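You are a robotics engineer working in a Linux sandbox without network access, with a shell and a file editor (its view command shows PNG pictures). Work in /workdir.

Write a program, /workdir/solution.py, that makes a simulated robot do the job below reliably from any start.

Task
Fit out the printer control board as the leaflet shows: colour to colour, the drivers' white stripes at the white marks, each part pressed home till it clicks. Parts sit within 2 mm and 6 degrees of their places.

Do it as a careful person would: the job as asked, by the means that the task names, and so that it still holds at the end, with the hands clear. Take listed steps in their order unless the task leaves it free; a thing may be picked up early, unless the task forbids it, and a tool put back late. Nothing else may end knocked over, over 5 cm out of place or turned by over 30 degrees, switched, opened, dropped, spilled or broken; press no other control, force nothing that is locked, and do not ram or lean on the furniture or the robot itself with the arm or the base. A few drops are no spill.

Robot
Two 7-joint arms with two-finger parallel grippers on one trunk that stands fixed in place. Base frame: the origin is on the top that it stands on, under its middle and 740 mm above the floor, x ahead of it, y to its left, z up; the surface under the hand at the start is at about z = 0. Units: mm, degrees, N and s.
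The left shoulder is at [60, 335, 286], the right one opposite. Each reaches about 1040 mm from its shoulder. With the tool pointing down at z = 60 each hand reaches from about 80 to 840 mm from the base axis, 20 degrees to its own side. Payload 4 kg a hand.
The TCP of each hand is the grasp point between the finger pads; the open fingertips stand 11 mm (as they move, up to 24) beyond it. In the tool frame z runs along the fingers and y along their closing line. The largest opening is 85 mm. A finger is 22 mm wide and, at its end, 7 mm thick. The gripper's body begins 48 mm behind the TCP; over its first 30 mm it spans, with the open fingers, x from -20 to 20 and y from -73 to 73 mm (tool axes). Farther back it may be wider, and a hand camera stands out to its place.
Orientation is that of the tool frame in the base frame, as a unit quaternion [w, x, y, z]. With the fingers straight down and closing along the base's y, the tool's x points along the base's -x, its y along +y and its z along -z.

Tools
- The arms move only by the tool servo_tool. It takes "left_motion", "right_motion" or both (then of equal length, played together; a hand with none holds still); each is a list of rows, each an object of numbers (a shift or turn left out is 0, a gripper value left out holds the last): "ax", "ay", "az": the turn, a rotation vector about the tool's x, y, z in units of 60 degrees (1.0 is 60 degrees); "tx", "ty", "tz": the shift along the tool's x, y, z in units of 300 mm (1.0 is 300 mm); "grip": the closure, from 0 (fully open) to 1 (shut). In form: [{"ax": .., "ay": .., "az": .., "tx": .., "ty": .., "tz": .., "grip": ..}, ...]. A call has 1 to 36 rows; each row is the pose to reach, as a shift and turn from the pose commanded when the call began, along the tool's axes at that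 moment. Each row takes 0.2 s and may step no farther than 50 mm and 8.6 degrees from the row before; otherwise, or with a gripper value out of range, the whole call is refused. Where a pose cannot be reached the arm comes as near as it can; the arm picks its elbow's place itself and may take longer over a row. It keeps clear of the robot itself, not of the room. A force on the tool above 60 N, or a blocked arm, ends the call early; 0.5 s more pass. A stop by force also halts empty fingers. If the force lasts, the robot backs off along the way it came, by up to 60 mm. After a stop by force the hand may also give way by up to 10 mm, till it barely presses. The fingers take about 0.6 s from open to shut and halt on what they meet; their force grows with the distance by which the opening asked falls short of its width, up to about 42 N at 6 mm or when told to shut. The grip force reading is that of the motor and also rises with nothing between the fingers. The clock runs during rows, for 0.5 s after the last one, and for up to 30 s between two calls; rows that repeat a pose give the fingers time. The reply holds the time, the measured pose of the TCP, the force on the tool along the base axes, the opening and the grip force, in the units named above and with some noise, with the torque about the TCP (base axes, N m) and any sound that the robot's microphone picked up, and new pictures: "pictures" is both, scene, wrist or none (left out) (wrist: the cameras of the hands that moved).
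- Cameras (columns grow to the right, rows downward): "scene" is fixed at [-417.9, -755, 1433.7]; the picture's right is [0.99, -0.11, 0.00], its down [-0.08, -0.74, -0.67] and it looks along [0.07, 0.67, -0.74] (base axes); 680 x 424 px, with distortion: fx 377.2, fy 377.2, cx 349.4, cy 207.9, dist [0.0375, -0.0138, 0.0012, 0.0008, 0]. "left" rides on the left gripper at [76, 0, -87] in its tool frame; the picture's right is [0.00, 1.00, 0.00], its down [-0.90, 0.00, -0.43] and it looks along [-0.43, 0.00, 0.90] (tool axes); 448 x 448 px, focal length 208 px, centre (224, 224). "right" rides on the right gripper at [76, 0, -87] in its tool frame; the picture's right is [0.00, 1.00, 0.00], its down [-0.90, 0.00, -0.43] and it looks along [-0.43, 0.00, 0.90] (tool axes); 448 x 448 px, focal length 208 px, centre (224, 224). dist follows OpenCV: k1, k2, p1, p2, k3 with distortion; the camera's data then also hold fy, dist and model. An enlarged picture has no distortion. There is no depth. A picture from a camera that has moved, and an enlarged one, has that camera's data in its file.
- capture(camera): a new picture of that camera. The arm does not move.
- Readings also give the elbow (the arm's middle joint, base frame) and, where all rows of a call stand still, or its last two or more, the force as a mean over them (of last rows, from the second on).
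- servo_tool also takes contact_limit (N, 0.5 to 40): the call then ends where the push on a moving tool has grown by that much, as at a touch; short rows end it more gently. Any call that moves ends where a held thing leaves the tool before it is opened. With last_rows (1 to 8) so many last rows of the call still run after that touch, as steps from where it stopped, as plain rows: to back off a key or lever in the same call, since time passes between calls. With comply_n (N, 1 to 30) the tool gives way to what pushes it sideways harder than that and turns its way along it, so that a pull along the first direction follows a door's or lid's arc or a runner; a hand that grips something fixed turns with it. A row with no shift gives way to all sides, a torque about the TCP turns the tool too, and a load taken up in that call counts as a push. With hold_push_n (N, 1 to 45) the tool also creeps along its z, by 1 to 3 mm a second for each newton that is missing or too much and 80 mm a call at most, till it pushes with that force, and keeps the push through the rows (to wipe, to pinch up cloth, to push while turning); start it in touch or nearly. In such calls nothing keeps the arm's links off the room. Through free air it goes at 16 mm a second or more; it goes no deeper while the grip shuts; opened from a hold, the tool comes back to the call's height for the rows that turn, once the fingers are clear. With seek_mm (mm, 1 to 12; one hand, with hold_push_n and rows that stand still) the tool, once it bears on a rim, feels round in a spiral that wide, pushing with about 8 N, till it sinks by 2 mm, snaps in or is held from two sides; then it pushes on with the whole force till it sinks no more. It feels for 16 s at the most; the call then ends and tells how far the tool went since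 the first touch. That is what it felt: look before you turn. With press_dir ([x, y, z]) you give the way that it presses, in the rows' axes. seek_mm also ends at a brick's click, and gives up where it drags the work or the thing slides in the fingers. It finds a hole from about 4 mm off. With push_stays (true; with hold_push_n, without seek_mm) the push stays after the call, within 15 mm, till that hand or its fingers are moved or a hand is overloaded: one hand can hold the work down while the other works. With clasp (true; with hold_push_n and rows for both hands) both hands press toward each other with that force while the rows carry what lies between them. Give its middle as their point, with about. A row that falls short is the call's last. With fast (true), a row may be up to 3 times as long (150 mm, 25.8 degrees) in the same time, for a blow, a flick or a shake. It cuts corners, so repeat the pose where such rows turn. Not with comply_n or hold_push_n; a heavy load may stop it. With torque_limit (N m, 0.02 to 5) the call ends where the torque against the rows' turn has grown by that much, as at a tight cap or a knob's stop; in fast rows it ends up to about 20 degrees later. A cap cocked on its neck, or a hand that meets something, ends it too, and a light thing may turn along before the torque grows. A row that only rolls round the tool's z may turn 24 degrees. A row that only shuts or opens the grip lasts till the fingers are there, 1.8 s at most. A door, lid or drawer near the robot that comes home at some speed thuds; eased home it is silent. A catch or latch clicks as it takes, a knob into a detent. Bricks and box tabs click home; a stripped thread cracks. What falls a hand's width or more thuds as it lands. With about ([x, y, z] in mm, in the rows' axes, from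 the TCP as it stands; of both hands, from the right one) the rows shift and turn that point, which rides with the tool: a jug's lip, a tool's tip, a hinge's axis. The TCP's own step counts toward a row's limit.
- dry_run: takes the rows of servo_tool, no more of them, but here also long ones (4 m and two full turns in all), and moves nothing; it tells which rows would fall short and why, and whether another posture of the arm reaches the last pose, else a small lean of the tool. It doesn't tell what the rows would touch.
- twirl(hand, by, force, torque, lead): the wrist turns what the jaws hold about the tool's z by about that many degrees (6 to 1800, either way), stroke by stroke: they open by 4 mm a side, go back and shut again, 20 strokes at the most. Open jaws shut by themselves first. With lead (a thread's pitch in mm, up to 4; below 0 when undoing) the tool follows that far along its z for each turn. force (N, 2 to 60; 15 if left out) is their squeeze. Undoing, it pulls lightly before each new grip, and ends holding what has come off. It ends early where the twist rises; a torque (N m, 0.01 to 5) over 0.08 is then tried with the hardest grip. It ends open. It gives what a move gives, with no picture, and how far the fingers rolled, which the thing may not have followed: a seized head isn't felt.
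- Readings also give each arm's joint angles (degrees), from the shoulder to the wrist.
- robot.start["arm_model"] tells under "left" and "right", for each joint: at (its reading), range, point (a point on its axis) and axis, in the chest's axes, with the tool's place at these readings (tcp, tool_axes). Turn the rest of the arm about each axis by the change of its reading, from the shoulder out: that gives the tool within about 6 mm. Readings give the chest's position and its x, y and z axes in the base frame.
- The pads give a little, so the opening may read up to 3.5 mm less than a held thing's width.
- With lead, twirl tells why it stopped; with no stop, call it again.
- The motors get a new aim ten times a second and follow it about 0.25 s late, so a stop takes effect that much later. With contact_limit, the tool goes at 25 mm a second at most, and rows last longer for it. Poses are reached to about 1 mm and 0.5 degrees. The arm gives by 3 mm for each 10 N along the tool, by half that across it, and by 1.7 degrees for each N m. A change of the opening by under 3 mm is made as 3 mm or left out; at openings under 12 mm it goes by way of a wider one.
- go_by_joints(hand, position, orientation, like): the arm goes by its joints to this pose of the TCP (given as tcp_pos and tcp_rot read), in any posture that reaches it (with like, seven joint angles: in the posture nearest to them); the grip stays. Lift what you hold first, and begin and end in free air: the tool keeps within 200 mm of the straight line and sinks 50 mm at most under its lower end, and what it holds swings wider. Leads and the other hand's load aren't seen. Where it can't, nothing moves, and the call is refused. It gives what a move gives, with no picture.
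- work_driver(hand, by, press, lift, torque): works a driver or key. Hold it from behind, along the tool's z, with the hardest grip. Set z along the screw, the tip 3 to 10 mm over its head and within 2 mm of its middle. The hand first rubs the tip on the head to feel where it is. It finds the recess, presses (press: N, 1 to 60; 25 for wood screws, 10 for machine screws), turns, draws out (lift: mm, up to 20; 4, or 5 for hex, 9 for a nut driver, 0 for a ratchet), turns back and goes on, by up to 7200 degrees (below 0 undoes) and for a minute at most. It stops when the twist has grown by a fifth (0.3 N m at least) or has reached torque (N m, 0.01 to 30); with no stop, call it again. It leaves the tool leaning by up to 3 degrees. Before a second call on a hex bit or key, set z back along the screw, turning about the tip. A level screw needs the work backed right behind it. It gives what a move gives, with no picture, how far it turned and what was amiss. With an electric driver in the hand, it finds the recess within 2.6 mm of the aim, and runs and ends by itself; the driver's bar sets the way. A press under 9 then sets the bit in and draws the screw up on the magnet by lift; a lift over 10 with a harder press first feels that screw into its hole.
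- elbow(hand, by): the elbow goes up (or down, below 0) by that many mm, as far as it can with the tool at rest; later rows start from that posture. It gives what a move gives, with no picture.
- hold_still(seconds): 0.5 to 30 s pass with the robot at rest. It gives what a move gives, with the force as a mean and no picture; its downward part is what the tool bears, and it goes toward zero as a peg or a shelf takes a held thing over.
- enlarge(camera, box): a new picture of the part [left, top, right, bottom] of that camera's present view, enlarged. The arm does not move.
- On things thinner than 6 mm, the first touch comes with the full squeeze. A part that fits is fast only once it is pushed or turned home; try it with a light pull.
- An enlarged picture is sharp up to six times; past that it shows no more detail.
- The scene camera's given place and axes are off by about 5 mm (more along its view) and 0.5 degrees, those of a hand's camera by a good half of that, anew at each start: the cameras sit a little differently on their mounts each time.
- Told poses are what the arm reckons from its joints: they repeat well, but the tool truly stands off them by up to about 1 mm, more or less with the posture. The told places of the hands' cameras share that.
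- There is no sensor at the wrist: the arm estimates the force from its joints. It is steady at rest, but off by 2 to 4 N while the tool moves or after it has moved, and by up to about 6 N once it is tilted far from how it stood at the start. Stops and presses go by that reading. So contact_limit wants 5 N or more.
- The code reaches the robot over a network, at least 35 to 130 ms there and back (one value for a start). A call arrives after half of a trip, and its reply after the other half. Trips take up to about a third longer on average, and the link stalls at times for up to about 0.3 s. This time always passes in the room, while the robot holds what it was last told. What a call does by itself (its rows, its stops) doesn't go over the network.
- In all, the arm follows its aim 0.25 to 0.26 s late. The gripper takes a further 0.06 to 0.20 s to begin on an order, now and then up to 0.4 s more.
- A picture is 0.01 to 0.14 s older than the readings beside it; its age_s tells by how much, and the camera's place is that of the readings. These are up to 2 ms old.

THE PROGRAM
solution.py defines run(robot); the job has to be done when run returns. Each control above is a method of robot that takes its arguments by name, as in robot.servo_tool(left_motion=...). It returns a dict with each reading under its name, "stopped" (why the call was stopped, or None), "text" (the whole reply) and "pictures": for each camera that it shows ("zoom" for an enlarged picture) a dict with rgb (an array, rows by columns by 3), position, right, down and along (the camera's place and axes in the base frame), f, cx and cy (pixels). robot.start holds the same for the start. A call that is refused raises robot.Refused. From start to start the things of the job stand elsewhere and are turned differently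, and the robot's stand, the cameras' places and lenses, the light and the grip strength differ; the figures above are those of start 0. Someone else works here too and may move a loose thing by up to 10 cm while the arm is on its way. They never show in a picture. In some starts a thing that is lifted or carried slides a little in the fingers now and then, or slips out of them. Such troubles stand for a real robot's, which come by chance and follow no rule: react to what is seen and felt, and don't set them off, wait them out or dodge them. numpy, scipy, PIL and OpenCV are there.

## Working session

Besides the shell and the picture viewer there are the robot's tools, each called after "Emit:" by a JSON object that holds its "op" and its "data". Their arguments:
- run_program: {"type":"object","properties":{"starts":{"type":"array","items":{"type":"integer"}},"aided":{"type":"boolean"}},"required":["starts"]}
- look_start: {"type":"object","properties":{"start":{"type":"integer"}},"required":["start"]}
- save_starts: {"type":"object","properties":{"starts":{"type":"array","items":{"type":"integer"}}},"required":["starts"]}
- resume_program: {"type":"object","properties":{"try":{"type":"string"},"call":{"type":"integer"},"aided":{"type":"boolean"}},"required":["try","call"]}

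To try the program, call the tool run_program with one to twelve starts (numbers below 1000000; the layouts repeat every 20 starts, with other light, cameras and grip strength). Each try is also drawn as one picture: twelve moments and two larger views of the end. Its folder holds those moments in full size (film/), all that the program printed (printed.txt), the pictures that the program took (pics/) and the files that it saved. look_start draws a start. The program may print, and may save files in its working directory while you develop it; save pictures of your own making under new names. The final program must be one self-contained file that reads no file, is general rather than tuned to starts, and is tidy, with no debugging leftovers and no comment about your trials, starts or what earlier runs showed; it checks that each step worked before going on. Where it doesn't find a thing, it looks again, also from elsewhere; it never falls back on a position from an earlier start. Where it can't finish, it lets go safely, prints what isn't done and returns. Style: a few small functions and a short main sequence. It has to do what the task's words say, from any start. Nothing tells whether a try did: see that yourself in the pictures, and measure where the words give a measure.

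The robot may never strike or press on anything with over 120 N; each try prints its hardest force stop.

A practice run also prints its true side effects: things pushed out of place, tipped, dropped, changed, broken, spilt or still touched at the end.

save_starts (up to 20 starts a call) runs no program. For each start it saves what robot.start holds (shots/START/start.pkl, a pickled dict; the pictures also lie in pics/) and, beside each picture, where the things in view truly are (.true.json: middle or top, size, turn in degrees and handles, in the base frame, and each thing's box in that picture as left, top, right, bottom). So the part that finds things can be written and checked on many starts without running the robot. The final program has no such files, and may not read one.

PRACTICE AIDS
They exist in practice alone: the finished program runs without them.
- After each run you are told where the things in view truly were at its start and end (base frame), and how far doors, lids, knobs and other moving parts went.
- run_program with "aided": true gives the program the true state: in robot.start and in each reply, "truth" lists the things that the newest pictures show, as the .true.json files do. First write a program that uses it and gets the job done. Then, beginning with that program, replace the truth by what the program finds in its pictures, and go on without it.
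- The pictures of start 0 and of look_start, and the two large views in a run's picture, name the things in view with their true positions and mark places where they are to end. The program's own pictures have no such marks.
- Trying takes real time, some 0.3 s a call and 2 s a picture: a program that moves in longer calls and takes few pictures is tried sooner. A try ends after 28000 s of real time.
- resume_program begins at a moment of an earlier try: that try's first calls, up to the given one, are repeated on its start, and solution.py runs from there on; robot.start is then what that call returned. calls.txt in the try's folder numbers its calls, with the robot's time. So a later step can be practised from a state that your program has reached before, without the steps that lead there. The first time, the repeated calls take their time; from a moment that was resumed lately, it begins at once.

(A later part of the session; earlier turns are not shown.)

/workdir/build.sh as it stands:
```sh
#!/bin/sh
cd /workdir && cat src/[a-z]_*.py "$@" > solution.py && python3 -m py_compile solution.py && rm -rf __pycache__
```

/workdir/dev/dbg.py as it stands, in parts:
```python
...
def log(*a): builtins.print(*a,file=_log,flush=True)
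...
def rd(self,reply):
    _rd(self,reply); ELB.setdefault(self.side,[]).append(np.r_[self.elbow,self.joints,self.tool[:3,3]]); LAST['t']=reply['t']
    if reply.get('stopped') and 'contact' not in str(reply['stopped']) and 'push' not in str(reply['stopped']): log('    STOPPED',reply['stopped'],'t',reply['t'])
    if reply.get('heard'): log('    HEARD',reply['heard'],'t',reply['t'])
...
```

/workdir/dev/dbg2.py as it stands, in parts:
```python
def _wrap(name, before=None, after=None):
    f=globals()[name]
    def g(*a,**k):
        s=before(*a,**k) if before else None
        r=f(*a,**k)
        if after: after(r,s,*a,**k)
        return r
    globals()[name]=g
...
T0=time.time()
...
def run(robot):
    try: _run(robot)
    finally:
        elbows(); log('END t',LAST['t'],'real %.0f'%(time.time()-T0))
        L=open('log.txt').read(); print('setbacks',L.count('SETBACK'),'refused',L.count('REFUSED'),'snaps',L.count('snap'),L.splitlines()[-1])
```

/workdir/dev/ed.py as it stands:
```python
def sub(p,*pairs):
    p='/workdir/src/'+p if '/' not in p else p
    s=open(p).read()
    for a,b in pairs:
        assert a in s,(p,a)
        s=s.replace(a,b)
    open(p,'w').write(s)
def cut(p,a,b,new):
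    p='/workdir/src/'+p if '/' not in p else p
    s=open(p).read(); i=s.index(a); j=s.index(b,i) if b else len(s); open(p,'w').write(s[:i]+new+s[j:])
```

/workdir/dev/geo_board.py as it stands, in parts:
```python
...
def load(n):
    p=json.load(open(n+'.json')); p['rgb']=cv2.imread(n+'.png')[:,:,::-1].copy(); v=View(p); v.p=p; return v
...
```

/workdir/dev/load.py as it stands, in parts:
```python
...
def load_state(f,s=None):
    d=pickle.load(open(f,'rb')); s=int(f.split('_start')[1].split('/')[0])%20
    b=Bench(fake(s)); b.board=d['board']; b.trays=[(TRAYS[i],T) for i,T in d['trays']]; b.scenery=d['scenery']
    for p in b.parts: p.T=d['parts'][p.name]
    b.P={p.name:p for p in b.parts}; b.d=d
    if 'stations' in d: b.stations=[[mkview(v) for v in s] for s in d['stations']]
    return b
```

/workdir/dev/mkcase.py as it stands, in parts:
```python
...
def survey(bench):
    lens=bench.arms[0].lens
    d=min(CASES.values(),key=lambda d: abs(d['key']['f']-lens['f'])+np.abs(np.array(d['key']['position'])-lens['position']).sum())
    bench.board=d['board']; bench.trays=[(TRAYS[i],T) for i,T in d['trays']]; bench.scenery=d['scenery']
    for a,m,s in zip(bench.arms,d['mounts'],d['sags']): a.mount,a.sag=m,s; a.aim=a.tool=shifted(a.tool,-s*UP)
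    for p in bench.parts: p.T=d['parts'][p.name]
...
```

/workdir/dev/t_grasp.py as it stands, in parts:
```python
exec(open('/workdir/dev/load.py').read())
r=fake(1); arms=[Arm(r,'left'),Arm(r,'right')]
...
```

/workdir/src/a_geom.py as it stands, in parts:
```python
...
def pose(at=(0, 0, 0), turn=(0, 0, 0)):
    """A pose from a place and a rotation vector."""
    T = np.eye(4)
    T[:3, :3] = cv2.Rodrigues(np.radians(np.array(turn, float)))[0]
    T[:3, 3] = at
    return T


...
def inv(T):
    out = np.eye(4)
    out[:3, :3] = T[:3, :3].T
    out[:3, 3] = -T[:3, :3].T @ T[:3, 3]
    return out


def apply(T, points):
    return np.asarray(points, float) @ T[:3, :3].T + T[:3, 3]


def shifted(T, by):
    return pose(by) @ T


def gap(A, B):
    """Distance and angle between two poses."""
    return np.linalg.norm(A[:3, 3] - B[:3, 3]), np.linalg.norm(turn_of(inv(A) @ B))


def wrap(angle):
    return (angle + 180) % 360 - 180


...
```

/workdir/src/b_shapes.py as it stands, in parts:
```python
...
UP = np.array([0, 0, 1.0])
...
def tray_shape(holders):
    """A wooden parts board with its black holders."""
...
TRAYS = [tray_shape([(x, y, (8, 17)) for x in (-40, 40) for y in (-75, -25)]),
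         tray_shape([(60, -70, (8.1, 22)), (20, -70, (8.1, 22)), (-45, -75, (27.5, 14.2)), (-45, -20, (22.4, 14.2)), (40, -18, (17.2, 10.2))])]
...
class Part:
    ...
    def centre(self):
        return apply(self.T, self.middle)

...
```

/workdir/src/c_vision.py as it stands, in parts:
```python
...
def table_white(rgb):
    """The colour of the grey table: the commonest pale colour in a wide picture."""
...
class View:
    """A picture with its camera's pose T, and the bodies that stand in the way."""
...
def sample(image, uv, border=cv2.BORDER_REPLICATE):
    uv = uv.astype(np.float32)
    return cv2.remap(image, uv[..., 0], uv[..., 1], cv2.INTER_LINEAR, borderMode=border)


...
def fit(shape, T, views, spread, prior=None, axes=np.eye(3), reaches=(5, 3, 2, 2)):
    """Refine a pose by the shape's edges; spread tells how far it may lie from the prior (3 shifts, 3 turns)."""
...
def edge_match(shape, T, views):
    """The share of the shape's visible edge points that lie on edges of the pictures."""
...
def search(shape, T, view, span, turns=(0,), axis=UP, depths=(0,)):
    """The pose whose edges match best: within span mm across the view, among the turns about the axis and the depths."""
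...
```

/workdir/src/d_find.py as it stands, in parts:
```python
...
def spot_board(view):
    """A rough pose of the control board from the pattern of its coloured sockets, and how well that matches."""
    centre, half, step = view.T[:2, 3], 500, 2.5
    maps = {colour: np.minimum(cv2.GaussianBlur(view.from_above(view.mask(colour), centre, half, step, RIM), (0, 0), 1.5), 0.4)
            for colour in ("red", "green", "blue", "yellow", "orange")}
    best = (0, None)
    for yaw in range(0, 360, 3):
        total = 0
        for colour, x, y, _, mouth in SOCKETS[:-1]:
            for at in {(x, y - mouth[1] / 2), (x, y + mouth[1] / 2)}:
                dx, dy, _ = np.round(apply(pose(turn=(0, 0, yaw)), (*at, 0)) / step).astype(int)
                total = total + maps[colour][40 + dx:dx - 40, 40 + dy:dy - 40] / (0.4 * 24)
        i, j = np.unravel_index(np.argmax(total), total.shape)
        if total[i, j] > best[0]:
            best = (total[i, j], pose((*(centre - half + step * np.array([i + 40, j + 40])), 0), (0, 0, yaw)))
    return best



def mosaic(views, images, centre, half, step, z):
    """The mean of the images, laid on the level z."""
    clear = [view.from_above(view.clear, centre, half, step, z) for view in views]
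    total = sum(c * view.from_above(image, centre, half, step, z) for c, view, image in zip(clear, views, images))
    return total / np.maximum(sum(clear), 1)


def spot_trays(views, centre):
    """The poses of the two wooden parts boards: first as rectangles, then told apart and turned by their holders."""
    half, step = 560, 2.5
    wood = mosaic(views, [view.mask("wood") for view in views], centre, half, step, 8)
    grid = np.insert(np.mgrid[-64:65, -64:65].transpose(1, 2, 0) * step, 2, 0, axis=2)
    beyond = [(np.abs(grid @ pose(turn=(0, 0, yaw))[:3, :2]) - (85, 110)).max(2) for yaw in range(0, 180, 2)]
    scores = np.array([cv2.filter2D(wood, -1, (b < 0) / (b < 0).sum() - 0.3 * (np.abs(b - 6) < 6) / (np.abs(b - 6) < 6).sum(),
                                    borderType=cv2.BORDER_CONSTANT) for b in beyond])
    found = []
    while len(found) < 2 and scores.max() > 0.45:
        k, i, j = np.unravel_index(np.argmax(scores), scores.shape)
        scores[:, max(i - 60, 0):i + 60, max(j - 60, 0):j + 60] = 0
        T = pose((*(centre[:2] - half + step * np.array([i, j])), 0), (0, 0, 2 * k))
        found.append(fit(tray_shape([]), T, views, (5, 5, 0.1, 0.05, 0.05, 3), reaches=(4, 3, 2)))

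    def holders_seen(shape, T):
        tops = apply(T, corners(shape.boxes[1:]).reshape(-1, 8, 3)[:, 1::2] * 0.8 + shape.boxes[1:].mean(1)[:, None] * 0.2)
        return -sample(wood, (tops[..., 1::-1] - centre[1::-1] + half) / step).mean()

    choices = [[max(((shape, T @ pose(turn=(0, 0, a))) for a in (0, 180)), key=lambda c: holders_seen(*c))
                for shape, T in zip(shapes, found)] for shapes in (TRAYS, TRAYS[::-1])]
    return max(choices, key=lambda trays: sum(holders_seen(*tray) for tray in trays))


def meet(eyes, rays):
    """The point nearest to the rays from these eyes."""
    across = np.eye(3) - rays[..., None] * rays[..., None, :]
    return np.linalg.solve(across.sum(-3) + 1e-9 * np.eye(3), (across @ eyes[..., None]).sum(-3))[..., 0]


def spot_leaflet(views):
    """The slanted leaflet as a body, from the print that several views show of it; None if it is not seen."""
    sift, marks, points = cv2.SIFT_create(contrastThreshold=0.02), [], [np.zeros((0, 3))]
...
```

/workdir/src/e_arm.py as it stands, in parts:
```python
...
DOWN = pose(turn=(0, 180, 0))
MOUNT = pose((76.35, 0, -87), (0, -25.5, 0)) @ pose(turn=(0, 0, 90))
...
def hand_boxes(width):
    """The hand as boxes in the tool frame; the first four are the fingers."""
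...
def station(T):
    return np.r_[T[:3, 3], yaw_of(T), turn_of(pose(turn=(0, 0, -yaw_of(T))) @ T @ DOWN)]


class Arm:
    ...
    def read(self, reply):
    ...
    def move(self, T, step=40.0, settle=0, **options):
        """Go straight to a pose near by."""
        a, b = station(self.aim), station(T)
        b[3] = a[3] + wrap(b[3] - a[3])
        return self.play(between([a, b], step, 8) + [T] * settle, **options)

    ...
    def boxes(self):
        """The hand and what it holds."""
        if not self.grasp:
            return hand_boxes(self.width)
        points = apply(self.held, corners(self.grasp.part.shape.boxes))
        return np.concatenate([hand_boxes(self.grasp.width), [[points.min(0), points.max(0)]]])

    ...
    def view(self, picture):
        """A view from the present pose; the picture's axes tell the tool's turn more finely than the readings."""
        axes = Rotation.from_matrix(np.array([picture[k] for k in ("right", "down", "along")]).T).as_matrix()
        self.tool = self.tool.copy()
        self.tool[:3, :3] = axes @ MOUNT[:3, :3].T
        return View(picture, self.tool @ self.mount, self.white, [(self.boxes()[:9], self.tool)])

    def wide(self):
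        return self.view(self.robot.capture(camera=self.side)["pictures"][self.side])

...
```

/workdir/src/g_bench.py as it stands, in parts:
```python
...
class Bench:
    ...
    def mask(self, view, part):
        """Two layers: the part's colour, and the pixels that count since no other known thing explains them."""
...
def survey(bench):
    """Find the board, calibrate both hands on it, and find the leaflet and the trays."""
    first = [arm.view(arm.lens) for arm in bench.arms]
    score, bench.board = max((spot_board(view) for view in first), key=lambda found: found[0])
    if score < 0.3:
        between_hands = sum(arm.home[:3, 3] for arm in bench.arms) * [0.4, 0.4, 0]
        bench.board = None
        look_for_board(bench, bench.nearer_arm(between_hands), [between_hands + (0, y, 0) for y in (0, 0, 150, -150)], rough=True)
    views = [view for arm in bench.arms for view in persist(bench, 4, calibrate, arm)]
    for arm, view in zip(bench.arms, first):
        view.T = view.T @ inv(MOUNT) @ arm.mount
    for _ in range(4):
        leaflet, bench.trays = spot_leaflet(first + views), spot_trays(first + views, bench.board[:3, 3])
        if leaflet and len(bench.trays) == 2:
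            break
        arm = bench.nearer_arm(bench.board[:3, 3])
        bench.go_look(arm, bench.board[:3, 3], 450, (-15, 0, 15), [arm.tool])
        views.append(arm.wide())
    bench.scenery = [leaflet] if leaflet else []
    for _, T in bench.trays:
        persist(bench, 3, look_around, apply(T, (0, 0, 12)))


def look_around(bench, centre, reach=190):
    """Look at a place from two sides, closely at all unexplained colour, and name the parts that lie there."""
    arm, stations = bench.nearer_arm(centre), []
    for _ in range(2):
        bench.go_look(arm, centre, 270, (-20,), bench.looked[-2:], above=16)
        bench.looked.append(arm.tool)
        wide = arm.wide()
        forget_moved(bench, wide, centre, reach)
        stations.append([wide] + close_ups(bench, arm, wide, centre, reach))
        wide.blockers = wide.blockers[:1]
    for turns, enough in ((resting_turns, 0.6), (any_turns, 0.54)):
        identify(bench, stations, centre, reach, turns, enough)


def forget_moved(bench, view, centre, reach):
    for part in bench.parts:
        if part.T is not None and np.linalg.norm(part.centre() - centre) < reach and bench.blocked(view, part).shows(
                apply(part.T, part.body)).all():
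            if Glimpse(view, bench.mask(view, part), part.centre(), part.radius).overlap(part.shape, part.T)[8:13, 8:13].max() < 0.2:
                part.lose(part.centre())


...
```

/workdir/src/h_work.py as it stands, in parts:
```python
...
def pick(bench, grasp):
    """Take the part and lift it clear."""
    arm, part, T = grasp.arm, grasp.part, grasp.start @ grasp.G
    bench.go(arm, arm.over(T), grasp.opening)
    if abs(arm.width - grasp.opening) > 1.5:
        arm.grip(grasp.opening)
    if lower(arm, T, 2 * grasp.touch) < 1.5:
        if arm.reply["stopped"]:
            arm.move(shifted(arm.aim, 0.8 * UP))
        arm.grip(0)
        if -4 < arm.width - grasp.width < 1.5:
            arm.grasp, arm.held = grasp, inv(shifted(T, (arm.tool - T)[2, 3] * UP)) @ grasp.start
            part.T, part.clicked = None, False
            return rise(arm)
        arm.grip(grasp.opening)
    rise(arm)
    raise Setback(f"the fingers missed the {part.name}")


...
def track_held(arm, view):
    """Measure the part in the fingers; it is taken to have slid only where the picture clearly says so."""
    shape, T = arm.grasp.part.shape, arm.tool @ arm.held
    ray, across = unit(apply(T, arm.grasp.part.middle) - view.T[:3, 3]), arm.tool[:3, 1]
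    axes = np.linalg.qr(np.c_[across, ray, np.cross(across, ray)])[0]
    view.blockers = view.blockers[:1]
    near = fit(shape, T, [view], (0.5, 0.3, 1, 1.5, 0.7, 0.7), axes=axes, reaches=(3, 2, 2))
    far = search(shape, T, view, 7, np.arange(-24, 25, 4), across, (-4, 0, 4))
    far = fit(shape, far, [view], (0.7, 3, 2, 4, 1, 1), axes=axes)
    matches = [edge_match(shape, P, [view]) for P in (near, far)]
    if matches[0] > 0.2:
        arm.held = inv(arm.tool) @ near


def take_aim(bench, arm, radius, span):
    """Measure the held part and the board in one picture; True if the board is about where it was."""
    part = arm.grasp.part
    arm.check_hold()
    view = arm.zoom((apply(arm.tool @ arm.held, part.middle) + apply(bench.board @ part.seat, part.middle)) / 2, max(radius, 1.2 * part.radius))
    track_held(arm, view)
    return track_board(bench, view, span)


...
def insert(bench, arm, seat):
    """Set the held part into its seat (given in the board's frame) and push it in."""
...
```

View /tmp/o.jpg

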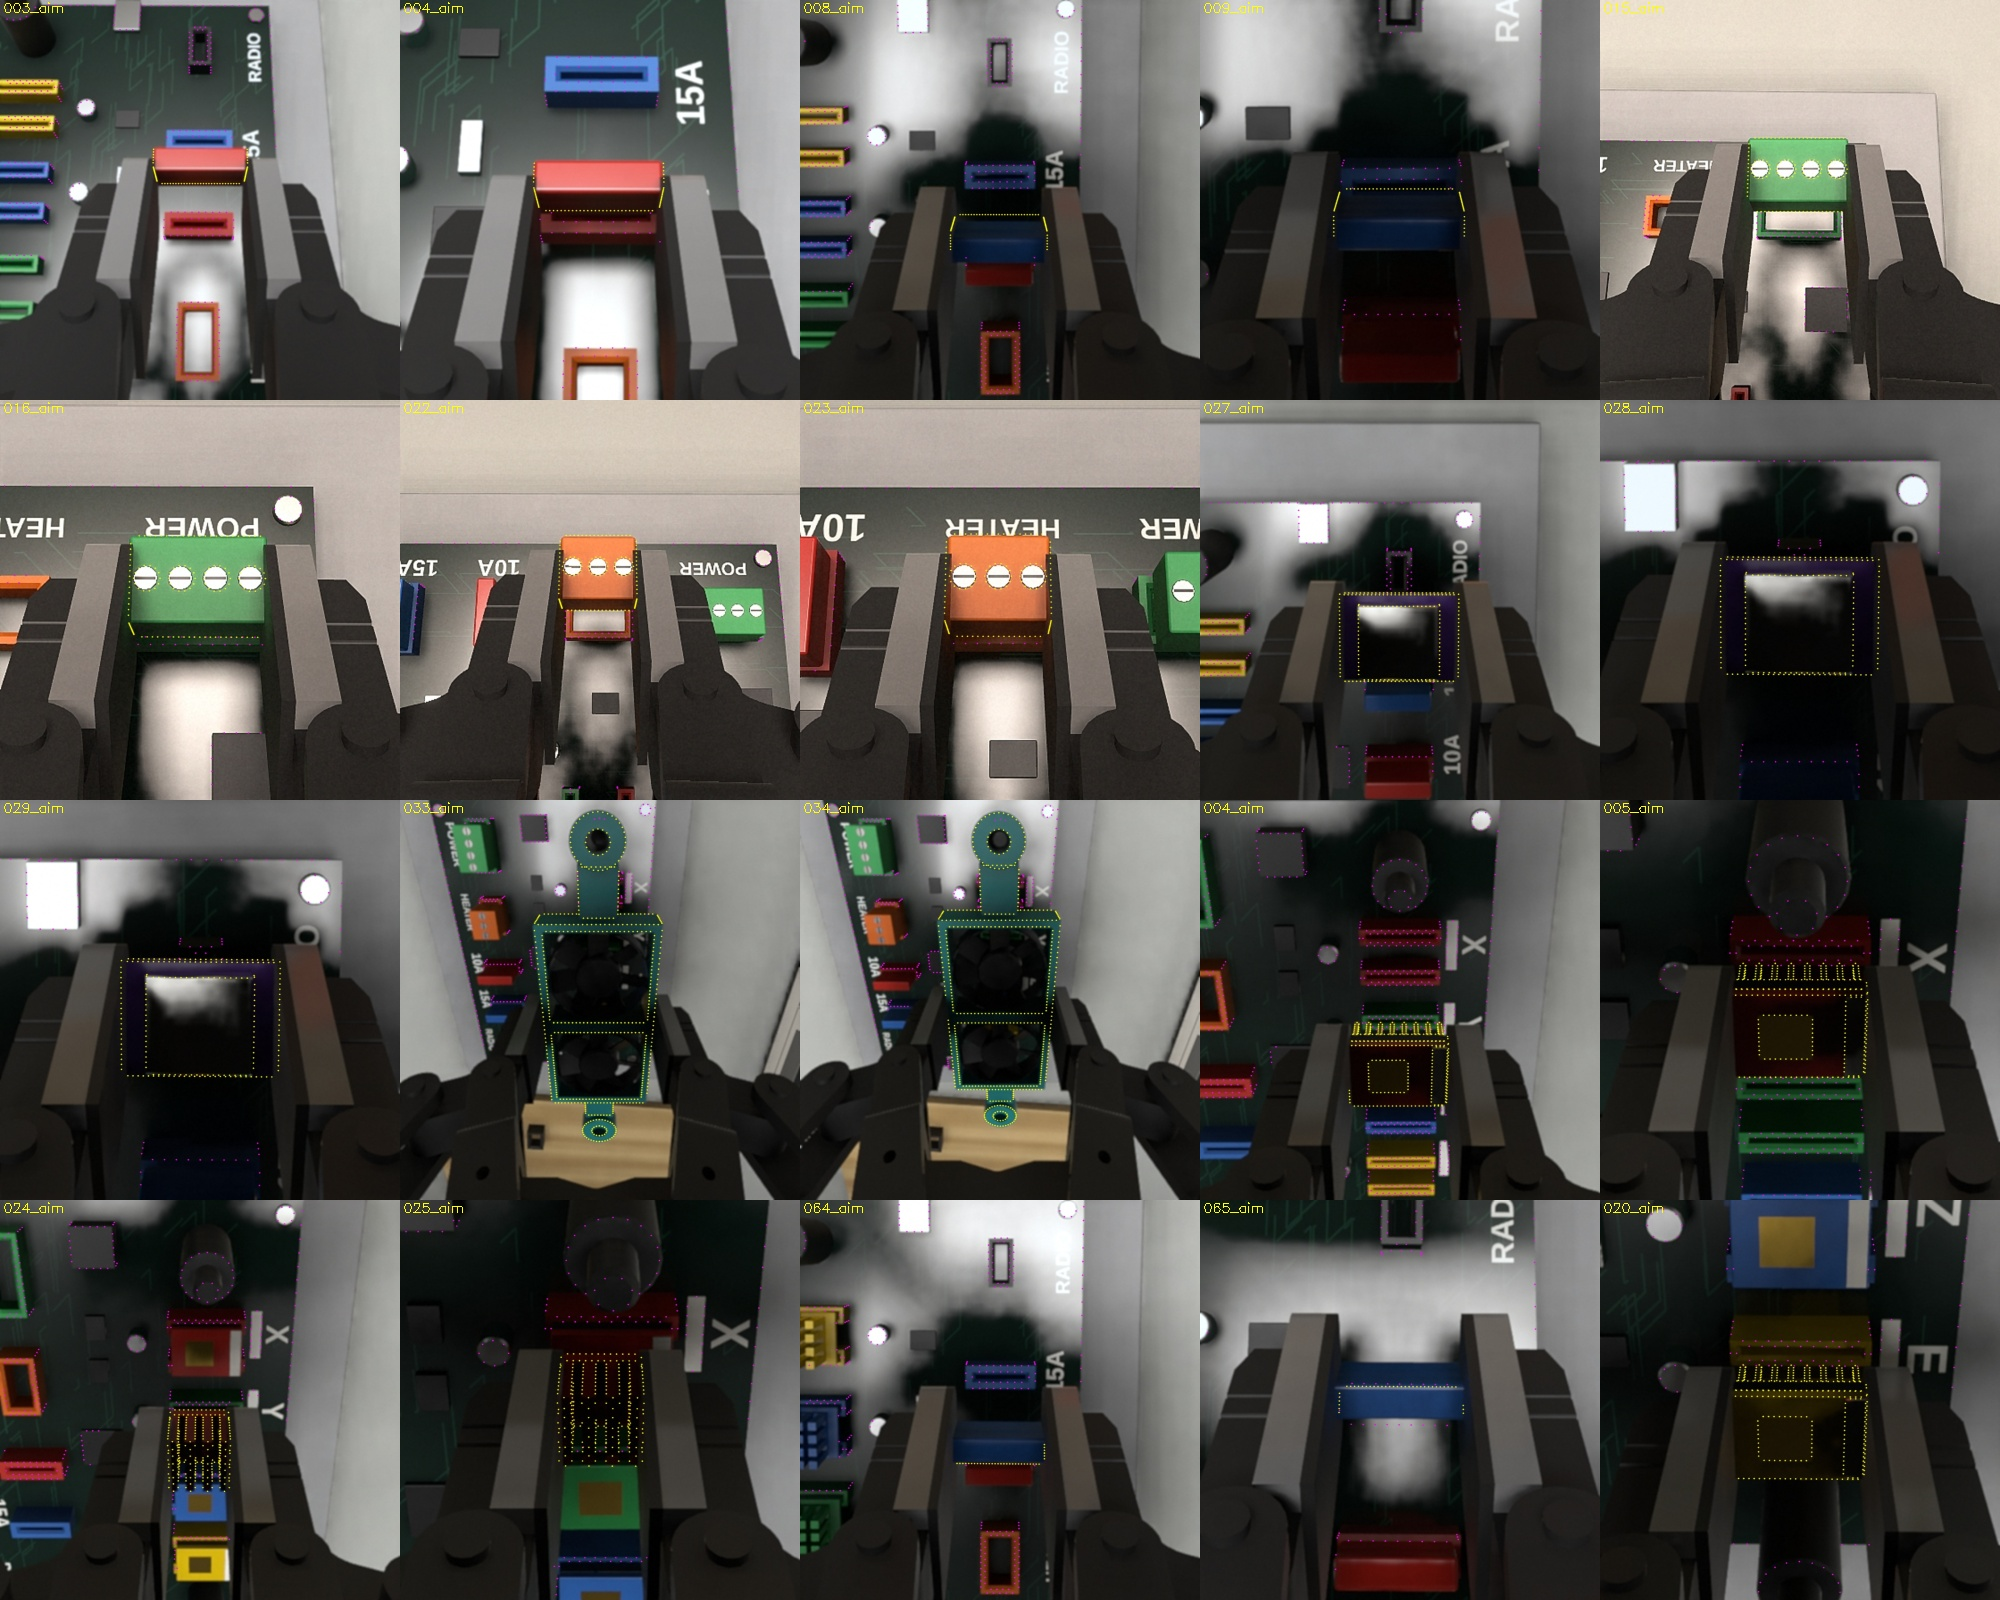

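```bash
cd /workdir; cat > /tmp/e.py <<'E'
exec(open('dev/ed.py').read())
cut('d_find.py','    def holders_seen(shape, T):','    choices =','''    def holders_seen(shape, T):
        steps = np.array([(0, 0, 0), (1, 0, 0), (-1, 0, 0), (0, 1, 0), (0, -1, 0)])
        points = apply(T, shape.boxes[1:].mean(1)[:, None] + steps * (np.ptp(shape.boxes[1:], axis=1)[:, None] / 2 + 12))
        seen = sample(wood, (points[..., 1::-1] - centre[1::-1] + half) / step)
        return np.maximum(np.sort(seen[:, 1:])[:, 1] - seen[:, 0], 0).mean()

''')
sub('d_find.py',('    return best\n\n\n\ndef mosaic','    return best\n\n\ndef mosaic'))
sub('g_bench.py',('''        wide.blockers = wide.blockers[:1]
    for turns''','''        wide.blockers = wide.blockers[:1]
    renew_trays(bench, [views[0] for views in stations], centre)
    for turns'''),
('''def forget_moved(''','''def renew_trays(bench, views, centre):
    """Take a tray to have moved where these views show it clearly better at another place."""
    for shape, T in spot_trays(views, centre):
        for i, (known, old) in enumerate(bench.trays):
            if known is shape and edge_match(shape, T, views) > edge_match(shape, old, views) + 0.2:
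                bench.trays[i] = shape, T


def forget_moved('''))
cut('h_work.py','    far = search(shape','def take_aim','''    if edge_match(shape, near, [view]) > 0.2:
        arm.held = inv(arm.tool) @ near


''')
sub('h_work.py',('arm.move(shifted(arm.aim, 0.8 * UP))','arm.move(shifted(arm.aim, 1.1 * UP))'))
E
python3 /tmp/e.py
cat > /tmp/a.py <<'E'
exec(open('/workdir/dev/load.py').read())
for f in sorted(glob.glob('runs/01[56]*/*_look.pkl')):
    b=load_state(f); W=[s[0] for s in b.stations]
    for v in W: v.blockers=v.blockers[:1]
    t=time.time(); r=spot_trays(W,b.d['centre'])
    print(f,'%.1fs'%(time.time()-t),[(TRAYS.index(s),station(T@DOWN)[[0,1,3]].round(),round(edge_match(s,T,W),2)) for s,T in r],'old',[(TRAYS.index(s),station(T@DOWN)[[0,1,3]].round(),round(edge_match(s,T,W),2)) for s,T in b.trays])
E
python3 /tmp/a.py | sed 's/np.float64//g; s/array//g'
```

```text
runs/015_start20/001_look.pkl 1.0s [(0, ([308., 159., -89.]), (0.7)), (1, ([ 284., -308.,   -0.]), (0.5))] old [(0, ([308., 159., -89.]), (0.69)), (1, ([ 308., -295.,   90.]), (0.7))]
runs/015_start20/002_look.pkl 0.8s [(1, ([ 307., -296.,  -90.]), (0.64)), (0, ([285., 144.,  90.]), (0.47))] old [(0, ([308., 159., -89.]), (0.72)), (1, ([ 308., -295.,   90.]), (0.43))]
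runs/015_start21/001_look.pkl 0.7s [(0, ([309.,  56., -90.]), (0.66))] old [(0, ([308.,  55., -90.]), (0.65)), (1, ([ 308., -395.,   90.]), (0.0))]
runs/015_start21/002_look.pkl 0.7s [(1, ([ 308., -395.,  -90.]), (0.64)), (0, ([ 279.,   46., -160.]), (0.23))] old [(0, ([308.,  55., -90.]), (0.75)), (1, ([ 308., -395.,   90.]), (0.5))]
runs/016_start21/001_look.pkl 0.7s [(0, ([309.,  55., -90.]), (0.67))] old [(0, ([308.,  55., -90.]), (0.65)), (1, ([ 307., -395.,   90.]), (0.0))]
runs/016_start21/002_look.pkl 0.8s [(0, ([ 308., -395.,  -90.]), (0.58)), (1, ([ 281.,   34., -159.]), (0.28))] old [(0, ([308.,  55., -90.]), (0.73)), (1, ([ 307., -395.,   90.]), (0.49))]
runs/016_start21/046_look.pkl 0.8s [(1, ([ 308., -389.,   90.]), (0.57)), (0, ([309.,  48.,  90.]), (0.47))] old [(0, ([308.,  55., -90.]), (0.48)), (1, ([ 308., -395.,   90.]), (0.57))]
runs/016_start21/053_look.pkl 0.8s [(0, ([308.,  53., -90.]), (0.69)), (1, ([ 306., -393.,  -89.]), (0.58))] old [(0, ([308.,  55., -90.]), (0.72)), (1, ([ 308., -395.,   90.]), (0.53))]
runs/016_start21/058_look.pkl 0.8s [(0, ([308.,  52.,  91.]), (0.6)), (1, ([ 308., -393.,   90.]), (0.51))] old [(0, ([308.,  55., -90.]), (0.71)), (1, ([ 308., -395.,   90.]), (0.58))]
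runs/016_start21/067_look.pkl 0.8s [(1, ([ 308., -396.,  -89.]), (0.63))] old [(0, ([308.,  55., -90.]), (0.71)), (1, ([ 308., -395.,   90.]), (0.44))]
```

```bash
cd /workdir; cat > /tmp/e.py <<'E'
exec(open('dev/ed.py').read())
cut('d_find.py','def spot_trays','def meet','''def spot_trays(views, centre):
    """The wooden rectangles that the views show, and a measure of how well a tray's holders suit one of them."""
    half, step = 560, 2.5
    wood = mosaic(views, [view.mask("wood") for view in views], centre, half, step, 8)
    grid = np.insert(np.mgrid[-64:65, -64:65].transpose(1, 2, 0) * step, 2, 0, axis=2)
    beyond = [(np.abs(grid @ pose(turn=(0, 0, yaw))[:3, :2]) - (85, 110)).max(2) for yaw in range(0, 180, 2)]
    scores = np.array([cv2.filter2D(wood, -1, (b < 0) / (b < 0).sum() - 0.3 * (np.abs(b - 6) < 6) / (np.abs(b - 6) < 6).sum(),
                                    borderType=cv2.BORDER_CONSTANT) for b in beyond])
    found = []
    while len(found) < 2 and scores.max() > 0.45:
        k, i, j = np.unravel_index(np.argmax(scores), scores.shape)
        scores[:, max(i - 60, 0):i + 60, max(j - 60, 0):j + 60] = 0
        T = pose((*(centre[:2] - half + step * np.array([i, j])), 0), (0, 0, 2 * k))
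        found.append(fit(tray_shape([]), T, views, (5, 5, 0.1, 0.05, 0.05, 3), reaches=(4, 3, 2)))

    def holders_seen(shape, T):
        steps = np.array([(0, 0, 0), (1, 0, 0), (-1, 0, 0), (0, 1, 0), (0, -1, 0)])
        points = apply(T, shape.boxes[1:].mean(1)[:, None] + steps * (np.ptp(shape.boxes[1:], axis=1)[:, None] / 2 + 12))
        seen = sample(wood, (points[..., 1::-1] - centre[1::-1] + half) / step)
        return np.maximum(np.sort(seen[:, 1:])[:, 1] - seen[:, 0], 0).mean()

    return found, holders_seen


def tell_trays(rectangles, holders_seen):
    """Which rectangle is which tray, and which way round."""
    choices = [[max(((shape, T @ pose(turn=(0, 0, a))) for a in (0, 180)), key=lambda c: holders_seen(*c))
                for shape, T in zip(shapes, rectangles)] for shapes in (TRAYS, TRAYS[::-1])]
    return max(choices, key=lambda trays: sum(holders_seen(*tray) for tray in trays))


''')
cut('g_bench.py','def renew_trays','def forget_moved','''def renew_trays(bench, views, centre):
    """Take a tray to have moved where these views show it clearly better at another place near by."""
    for found, (i, (shape, old)) in itertools.product(spot_trays(views, centre)[0], enumerate(bench.trays)):
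        T = min((found, found @ pose(turn=(0, 0, 180))), key=lambda T: gap(T, old)[1])
        if gap(T, old)[0] < 150 and edge_match(shape, T, views) > max(0.45, edge_match(shape, old, views) + 0.2):
            bench.trays[i] = shape, T


''')
sub('g_bench.py',('spot_trays(first + views, bench.board[:3, 3])','tell_trays(*spot_trays(first + views, bench.board[:3, 3]))'))
E
python3 /tmp/e.py
cat > /tmp/a.py <<'E'
exec(open('/workdir/dev/load.py').read())
for d in ('015_start20','015_start21','016_start21'):
    b=load_state(f'runs/{d}/001_look.pkl'); W=[]
    for f in sorted(glob.glob(f'runs/{d}/pics/*_left.json')+glob.glob(f'runs/{d}/pics/*_right.json'))[:10]:
        p=json.load(open(f)); p['rgb']=cv2.imread(f[:-4]+'png')[:,:,::-1]
        T=np.eye(4); T[:3,:3]=np.array([p[k] for k in('right','down','along')]).T; T[:3,3]=p['position']
        tool=T@inv(MOUNT); k=int('right' in f)
        W.append(View(p,tool@b.d['mounts'][k],table_white(p['rgb']),[(hand_boxes(85)[:9],tool)]))
    R,h=spot_trays(W,b.board[:3,3])
    for T in R: print(d,station(T@DOWN)[[0,1,3]].round(),np.array([h(s,T@pose(turn=(0,0,a))) for s in TRAYS for a in (0,180)]))
    print([(TRAYS.index(s),station(T@DOWN)[[0,1,3]].round()) for s,T in tell_trays(R,h)])
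E
python3 /tmp/a.py
```

```text
015_start20 [308. 159.  91.] [0.32 0.87 0.14 0.51]
015_start20 [ 308. -295.   90.] [0.05 0.27 0.09 0.56]
[(0, array([308., 159., -89.])), (1, array([ 308., -295.,  -90.]))]
015_start21 [309.  55.  90.] [0.   0.89 0.   0.46]
015_start21 [ 307. -394.   90.] [0.01 0.19 0.13 0.52]
[(0, array([309.,  55., -90.])), (1, array([ 307., -394.,  -90.]))]
016_start21 [309.  55.  90.] [0.   0.9  0.   0.48]
016_start21 [ 307. -394.   90.] [0.   0.21 0.12 0.56]
[(0, array([309.,  55., -90.])), (1, array([ 307., -394.,  -90.]))]
```

```bash
cd /workdir; cat > dev/dbg3.py <<'E'


cv2.setNumThreads(1)
TRUTH={}; CUR={}
def tname(p): return {'driver':p.colour+' stepper driver','heatsink':p.colour+' heat sink','radio module':'radio module','fan bridge':'fan bridge'}.get(p.kind,p.name)
class Proxy:
    def __init__(s,r): s.r=r; s.start=r.start; s.Refused=r.Refused; s.note(r.start); s.spent={}
    def note(s,reply):
        for t in reply.get('truth') or []:
            o=TRUTH.get(t['name']); c=np.array(t['centre'])
            if o and t['name']!=CUR.get('name') and (np.abs(c-o['centre']).max()>2.5 or abs(wrap(t['yaw']-o['yaw']))>4):
                log('    MOVED',t['name'],o['centre'],o['yaw'],o['tilt'],'->',t['centre'],t['yaw'],t['tilt'],'t',o['t'],reply.get('t'))
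            TRUTH[t['name']]=dict(t,t=reply.get('t'))
    def __getattr__(s,k):
        f=getattr(s.r,k)
        def g(**a):
            t=time.time(); r=f(**a); e=s.spent.setdefault(k,[0,0]); e[0]+=1; e[1]+=time.time()-t; s.note(r); return r
        return g
def terr(p,T,frame=np.eye(4)):
    t=TRUTH.get(tname(p))
    return '' if not t else f"TRUE {((np.array(t['centre'])-apply(T,p.middle))@frame[:3,:3]).round(1)+0} yaw {t['yaw']:.0f} tilt {t['tilt']}/{np.degrees(np.arccos(np.clip(T[2,2],-1,1))):.0f}"
def _th3(r,s,arm,v):
    p=arm.grasp.part
    if TRUTH: log('       ',terr(p,arm.tool@arm.held,arm.tool)); LAST['extra']['truth']=TRUTH.get(tname(p))
_wrap('track_held',None,_th3)
_wrap('locate',None,lambda r,s,b,p,*a: TRUTH and log('       ',terr(p,r[0])))
_fit3=fit_part; _adv3=advance
def advance(b,p):
    CUR['n']+=1
    if CUR['n']>10 or time.time()-T0>6000: raise KeyError
    _adv3(b,p)
def fit_part(b,p):
    CUR.update(name=tname(p),n=0)
    try: _fit3(b,p)
    except (Setback,KeyError): log('GAVE UP',p.name)
_run3=run
def run(robot):
    robot=Proxy(robot)
    try: _run3(robot)
    finally: log('spent',{k:(v[0],round(v[1])) for k,v in robot.spent.items()},'cpu %.0f'%time.process_time())
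E
sed -i "s/'contact' not in str(reply\['stopped'\]) and 'push' not in str(reply\['stopped'\])/'as much as was asked' not in str(reply['stopped'])/" dev/dbg.py
sed -i "s/'snaps',L.count('snap'),/'snaps',L.count('snap'),'gave up',L.count('GAVE UP'),/" dev/dbg2.py
./build.sh dev/dbg.py dev/dbg2.py dev/dbg3.py; cat dev/tr.py; python3 dev/tr.py 2>/dev/null | head -60; (while true; do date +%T; top -bn1 | head -12 | tail -10; sleep 300; done > /tmp/top.log 2>&1 &)
```

```text
import pickle,numpy as np,json
for s in range(20):
    d=pickle.load(open(f'shots/{s}/start.pkl','rb'))
    T={}
    for c in ('left','right','scene'):
        for t in json.load(open(f'shots/{s}/pics/000_{c}.true.json'))['things']:
            T[t['name']]=t
    print('==',s)
    ab=lambda n:n.replace('stepper driver','drv').replace('heat sink','hs').replace('terminal block','tb').replace('printer control ','').replace('control board ','')
    print('; '.join(f"{ab(n)} {int(t['centre'][0])},{int(t['centre'][1])},{int(t['centre'][2])} y{t.get('yaw')} t{t.get('tilt')}" for n,t in T.items() if s>11 or not ('drv' in n or 'hs' in ab(n) or 'board' in n) or t.get('tilt')))
    if s==1: print(T['control board leaflet'])
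== 0
red drv 233,198,13 y-89.0 t0; green drv 235,118,13 y-89.0 t0; blue drv 283,199,13 y-89.0 t0; yellow drv 285,119,13 y-89.0 t0; red fuse 275,-304,11 y-28.0 t90; blue fuse 236,-335,11 y-109.0 t90; green tb 270,-229,15 y-47.0 t90; orange tb 303,-211,15 y80.0 t90; radio module 305,-363,15 y-108.0 t0; fan bridge 368,-295,14 y-90.0 t0
== 1
red drv 233,95,13 y-90.0 t0; green drv 233,15,13 y-90.0 t0; blue drv 283,95,13 y-90.0 t0; yellow drv 283,15,13 y-90.0 t0; red fuse 200,-393,11 y-179.0 t90; blue fuse 238,-455,19 y-90.0 t0; green tb 201,-319,15 y-35.0 t90; orange tb 254,-314,15 y-107.0 t90; radio module 290,-435,17 y-90.0 t0; fan bridge 368,-395,14 y-90.0 t0
{'name': 'control board leaflet', 'centre': [553.0, -125.0, 133.0], 'size': [420.0, 193.0, 265.0], 'yaw': -86.0, 'tilt': 0, 'foot_top_z': [0.0, 265.0], 'box': [527, 199, 659, 335]}
== 2
red drv 235,93,13 y-88.0 t0; green drv 238,13,13 y-88.0 t0; blue drv 285,95,13 y-88.0 t0; yellow drv 288,15,13 y-88.0 t0; red fuse 298,-394,11 y166.0 t90; blue fuse 328,-345,11 y-17.0 t90; green tb 242,-323,15 y-7.0 t90; orange tb 242,-379,15 y-147.0 t90; radio module 290,-435,17 y-90.0 t0; fan bridge 368,-395,14 y-90.0 t0
== 3
red drv 224,50,13 y-91.0 t0; green drv 223,-30,13 y-91.0 t0; blue drv 274,49,13 y-91.0 t0; yellow drv 273,-31,13 y-91.0 t0; red fuse 212,-449,11 y-128.0 t90; blue fuse 321,-482,11 y-142.0 t90; green tb 228,-341,10 y-179.0 t180; orange tb 281,-368,15 y-76.0 t90; radio module 290,-485,17 y-90.0 t0; fan bridge 382,-501,14 y-85.0 t0
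== 4
red drv 233,195,13 y-90.0 t0; green drv 233,115,13 y-90.0 t0; blue drv 283,195,13 y-90.0 t0; yellow drv 283,115,13 y-90.0 t0; red fuse 283,-219,11 y93.0 t90; blue fuse 323,-355,11 y35.0 t90; green tb 234,-334,15 y-166.0 t90; orange tb 269,-290,15 y17.0 t90; radio module 211,-370,15 y51.0 t0; fan bridge 368,-295,14 y-90.0 t0
== 5
red drv 233,295,13 y-90.0 t0; green drv 233,215,13 y-90.0 t0; blue drv 283,295,13 y-90.0 t0; yellow drv 283,215,13 y-90.0 t0; red fuse 286,-176,11 y-104.0 t90; blue fuse 322,-172,11 y-119.0 t90; green tb 255,-161,15 y-99.0 t90; orange tb 202,-130,15 y-120.0 t90; radio module 283,-252,15 y-69.0 t0; fan bridge 398,-181,14 y-100.0 t0
== 6
green drv 237,218,13 y-90.0 t0; blue drv 288,298,13 y-90.0 t0; yellow drv 287,218,13 y-90.0 t0; red fuse 258,-221,11 y-14.0 t90; blue fuse 235,-269,11 y-55.0 t90; green tb 278,-208,15 y-161.0 t90; orange tb 220,-114,15 y39.0 t90; radio module 290,-274,15 y38.0 t0; fan bridge 374,-137,14 y10.0 t0
== 7
red drv 228,-4,13 y-87.0 t0; green drv 232,-84,13 y-87.0 t0; blue drv 277,-1,13 y-87.0 t0; yellow drv 282,-81,13 y-87.0 t0; red fuse 207,-491,11 y156.0 t90; blue fuse 238,-555,19 y-90.0 t0; green tb 302,-470,15 y-153.0 t90; orange tb 202,-440,15 y162.0 t90; radio module 295,-555,15 y124.0 t0; fan bridge 383,-571,14 y89.0 t0
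== 8
red drv 233,295,13 y-90.0 t0; green drv 233,215,13 y-90.0 t0; blue drv 283,295,13 y-90.0 t0; yellow drv 283,215,13 y-90.0 t0; red fuse 240,-220,11 y-73.0 t90; blue fuse 328,-157,11 y42.0 t90; green tb 274,-203,15 y-76.0 t90; orange tb 277,-169,19 y-94.0 t0; radio module 268,-273,15 y34.0 t0; fan bridge 383,-248,14 y-105.0 t0
== 9
blue drv 275,305,13 y-93.0 t0; yellow drv 270,225,13 y-93.0 t0; red fuse 252,-191,11 y99.0 t90; blue fuse 395,-133,11 y-76.0 t90; green tb 204,-160,15 y31.0 t90; orange tb 292,-116,15 y-171.0 t90; radio module 290,-235,17 y-90.0 t0; fan bridge 372,-264,14 y118.0 t0
== 10
red drv 233,295,13 y-90.0 t0; green drv 233,215,13 y-90.0 t0; blue drv 283,295,13 y-90.0 t0; yellow drv 283,215,13 y-90.0 t0; red fuse 291,-203,11 y-154.0 t90; blue fuse 347,-125,11 y-128.0 t90; green tb 209,-164,15 y89.0 t90; orange tb 207,-208,15 y154.0 t90; radio module 290,-235,17 y-90.0 t0; fan bridge 374,-239,14 y76.0 t0
== 11
red drv 233,295,13 y-90.0 t0; green drv 233,215,13 y-90.0 t0; blue drv 283,295,13 y-90.0 t0; yellow drv 283,215,13 y-90.0 t0; blue fuse 300,-272,11 y-106.0 t90; green tb 319,-168,15 y71.0 t90; orange tb 254,-164,15 y-140.0 t90; radio module 288,-231,17 y-93.0 t0; fan bridge 368,-195,14 y-93.0 t0
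== 12
board 276,16,25 y-2.0 t0; blue drv 283,295,13 y-90.0 t0; yellow drv 283,215,13 y-90.0 t0; green hs 380,208,14 y-176.0 t0; blue hs 339,270,14 y-161.0 t0; yellow hs 396,265,14 y47.0 t0; red fuse 293,-111,11 y77.0 t90; blue fuse 231,-272,11 y-144.0 t90; green tb 301,-202,15 y-114.0 t90; orange tb 232,-177,15 y-137.0 t90; radio module 318,-264,15 y-26.0 t0; fan bridge 368,-195,14 y-90.0 t0; leaflet 600,-45,133 y-91.0 t0; fuse parts board 308,-195,8 y-90.0 t0; driver parts board 308,255,8 y-90.0 t0; teal t-shirt 225,577,44 yNone tNone
== 13
board 376,244,25 y-135.0 t0; red drv 515,468,13 y-135.0 t0; green drv 458,412,13 y-135.0 t0; blue drv 550,433,13 y-135.0 t0; yellow drv 494,376,13 y-135.0 t0; red hs 601,427,14 y-20.0 t0; green hs 629,409,14 y126.0 t0; blue hs 537,286,14 y-103.0 t0; yellow hs 612,378,14 y126.0 t0; red fuse 219,62,11 y-110.0 t90; blue fuse 152,61,11 y-36.0 t90; green tb 233,156,15 y71.0 t90; orange tb 174,159,15 y-88.0 t90; radio module 180,53,17 y-135.0 t0; fan bridge 282,33,14 y58.0 t0; driver parts board 540,387,8 y-135.0 t0
== 14
board 290,-143,25 y-17.0 t0; red hs 406,113,14 y-122.0 t0; green hs 324,51,14 y116.0 t0; blue hs 398,65,14 y-86.0 t0; yellow hs 402,182,14 y69.0 t0; red fuse 281,-355,11 y130.0 t90; blue fuse 323,-290,11 y102.0 t90; orange tb 289,-279,15 y-106.0 t90; radio module 290,-385,17 y-90.0 t0; fan bridge 368,-345,14 y-90.0 t0; leaflet 568,-137,133 y-99.0 t0; fuse parts board 308,-345,8 y-90.0 t0; driver parts board 308,105,8 y-90.0 t0
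== 15
board 277,-276,25 y-96.0 t0; red drv 226,-5,13 y-90.0 t0; green drv 226,-85,13 y-90.0 t0; blue drv 276,-5,13 y-90.0 t0; yellow drv 276,-85,13 y-90.0 t0; red hs 372,-32,14 y99.0 t0; green hs 367,-122,14 y92.0 t0; blue hs 333,-107,14 y-53.0 t0; yellow hs 339,-74,14 y-97.0 t0; red fuse 221,-482,11 y-87.0 t90; blue fuse 209,-549,11 y-5.0 t90; green tb 203,-455,15 y-14.0 t90; orange tb 257,-507,15 y-161.0 t90; radio module 306,-536,15 y-130.0 t0; fan bridge 368,-495,14 y-90.0 t0; fuse parts board 308,-495,8 y-90.0 t0
== 16
board 284,-274,25 y-97.0 t0; red drv 241,24,13 y-102.0 t0; green drv 225,-54,13 y-102.0 t0; blue drv 290,14,13 y-102.0 t0; yellow drv 274,-64,13 y-102.0 t0; red hs 355,-63,14 y-43.0 t0; green hs 361,28,14 y-150.0 t0; blue hs 346,-9,14 y81.0 t0; yellow hs 359,-120,14 y-121.0 t0; red fuse 261,-481,11 y87.0 t90; blue fuse 324,-558,11 y177.0 t90; green tb 233,-450,19 y-90.0 t0; orange tb 318,-431,15 y64.0 t90; radio module 290,-535,17 y-90.0 t0; fan bridge 368,-495,14 y-90.0 t0; driver parts board 306,-30,8 y-102.0 t0
== 17
board 291,34,25 y-87.0 t0; red drv 240,309,13 y-94.0 t0; green drv 234,229,13 y-94.0 t0; blue drv 290,305,13 y-94.0 t0; yellow drv 284,226,13 y-94.0 t0; red hs 323,305,14 y-98.0 t0; green hs 408,331,14 y65.0 t0; blue hs 356,334,14 y-7.0 t0; yellow hs 377,268,14 y36.0 t0; green tb 199,-169,15 y-2.0 t90; orange tb 247,-230,15 y-109.0 t90; radio module 290,-235,17 y-90.0 t0; fan bridge 387,-184,14 y-47.0 t0; leaflet 585,45,133 y-90.0 t0; fuse parts board 308,-195,8 y-90.0 t0; driver parts board 312,264,8 y-94.0 t0
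== 18
board 278,-216,25 y-93.0 t0; red drv 233,45,13 y-90.0 t0; green drv 233,-35,13 y-90.0 t0; blue drv 283,45,13 y-90.0 t0; yellow drv 283,-35,13 y-90.0 t0; red hs 316,72,14 y-93.0 t0; green hs 385,83,14 y19.0 t0; blue hs 403,-69,14 y47.0 t0; yellow hs 214,79,14 y96.0 t0; red fuse 204,-401,11 y-176.0 t90; blue fuse 208,-487,11 y-159.0 t90; green tb 268,-410,15 y43.0 t90; orange tb 288,-362,15 y168.0 t90; radio module 270,-520,15 y-28.0 t0; fan bridge 355,-478,14 y65.0 t0; driver parts board 308,5,8 y-90.0 t0
== 19
board 277,-168,25 y-92.0 t0; red drv 233,95,13 y-90.0 t0; green drv 233,15,13 y-90.0 t0; blue drv 283,95,13 y-90.0 t0; yellow drv 283,15,13 y-90.0 t0; red hs 405,104,14 y-167.0 t0; green hs 354,1,14 y83.0 t0; blue hs 355,56,14 y63.0 t0; yellow hs 234,129,14 y-63.0 t0; red fuse 198,-356,11 y-170.0 t90; blue fuse 324,-335,11 y-79.0 t90; green tb 244,-313,15 y1.0 t90; orange tb 269,-368,15 y26.0 t90; radio module 290,-435,17 y-90.0 t0; fan bridge 361,-433,14 y-93.0 t0; fuse parts board 308,-395,8 y-90.0 t0
```

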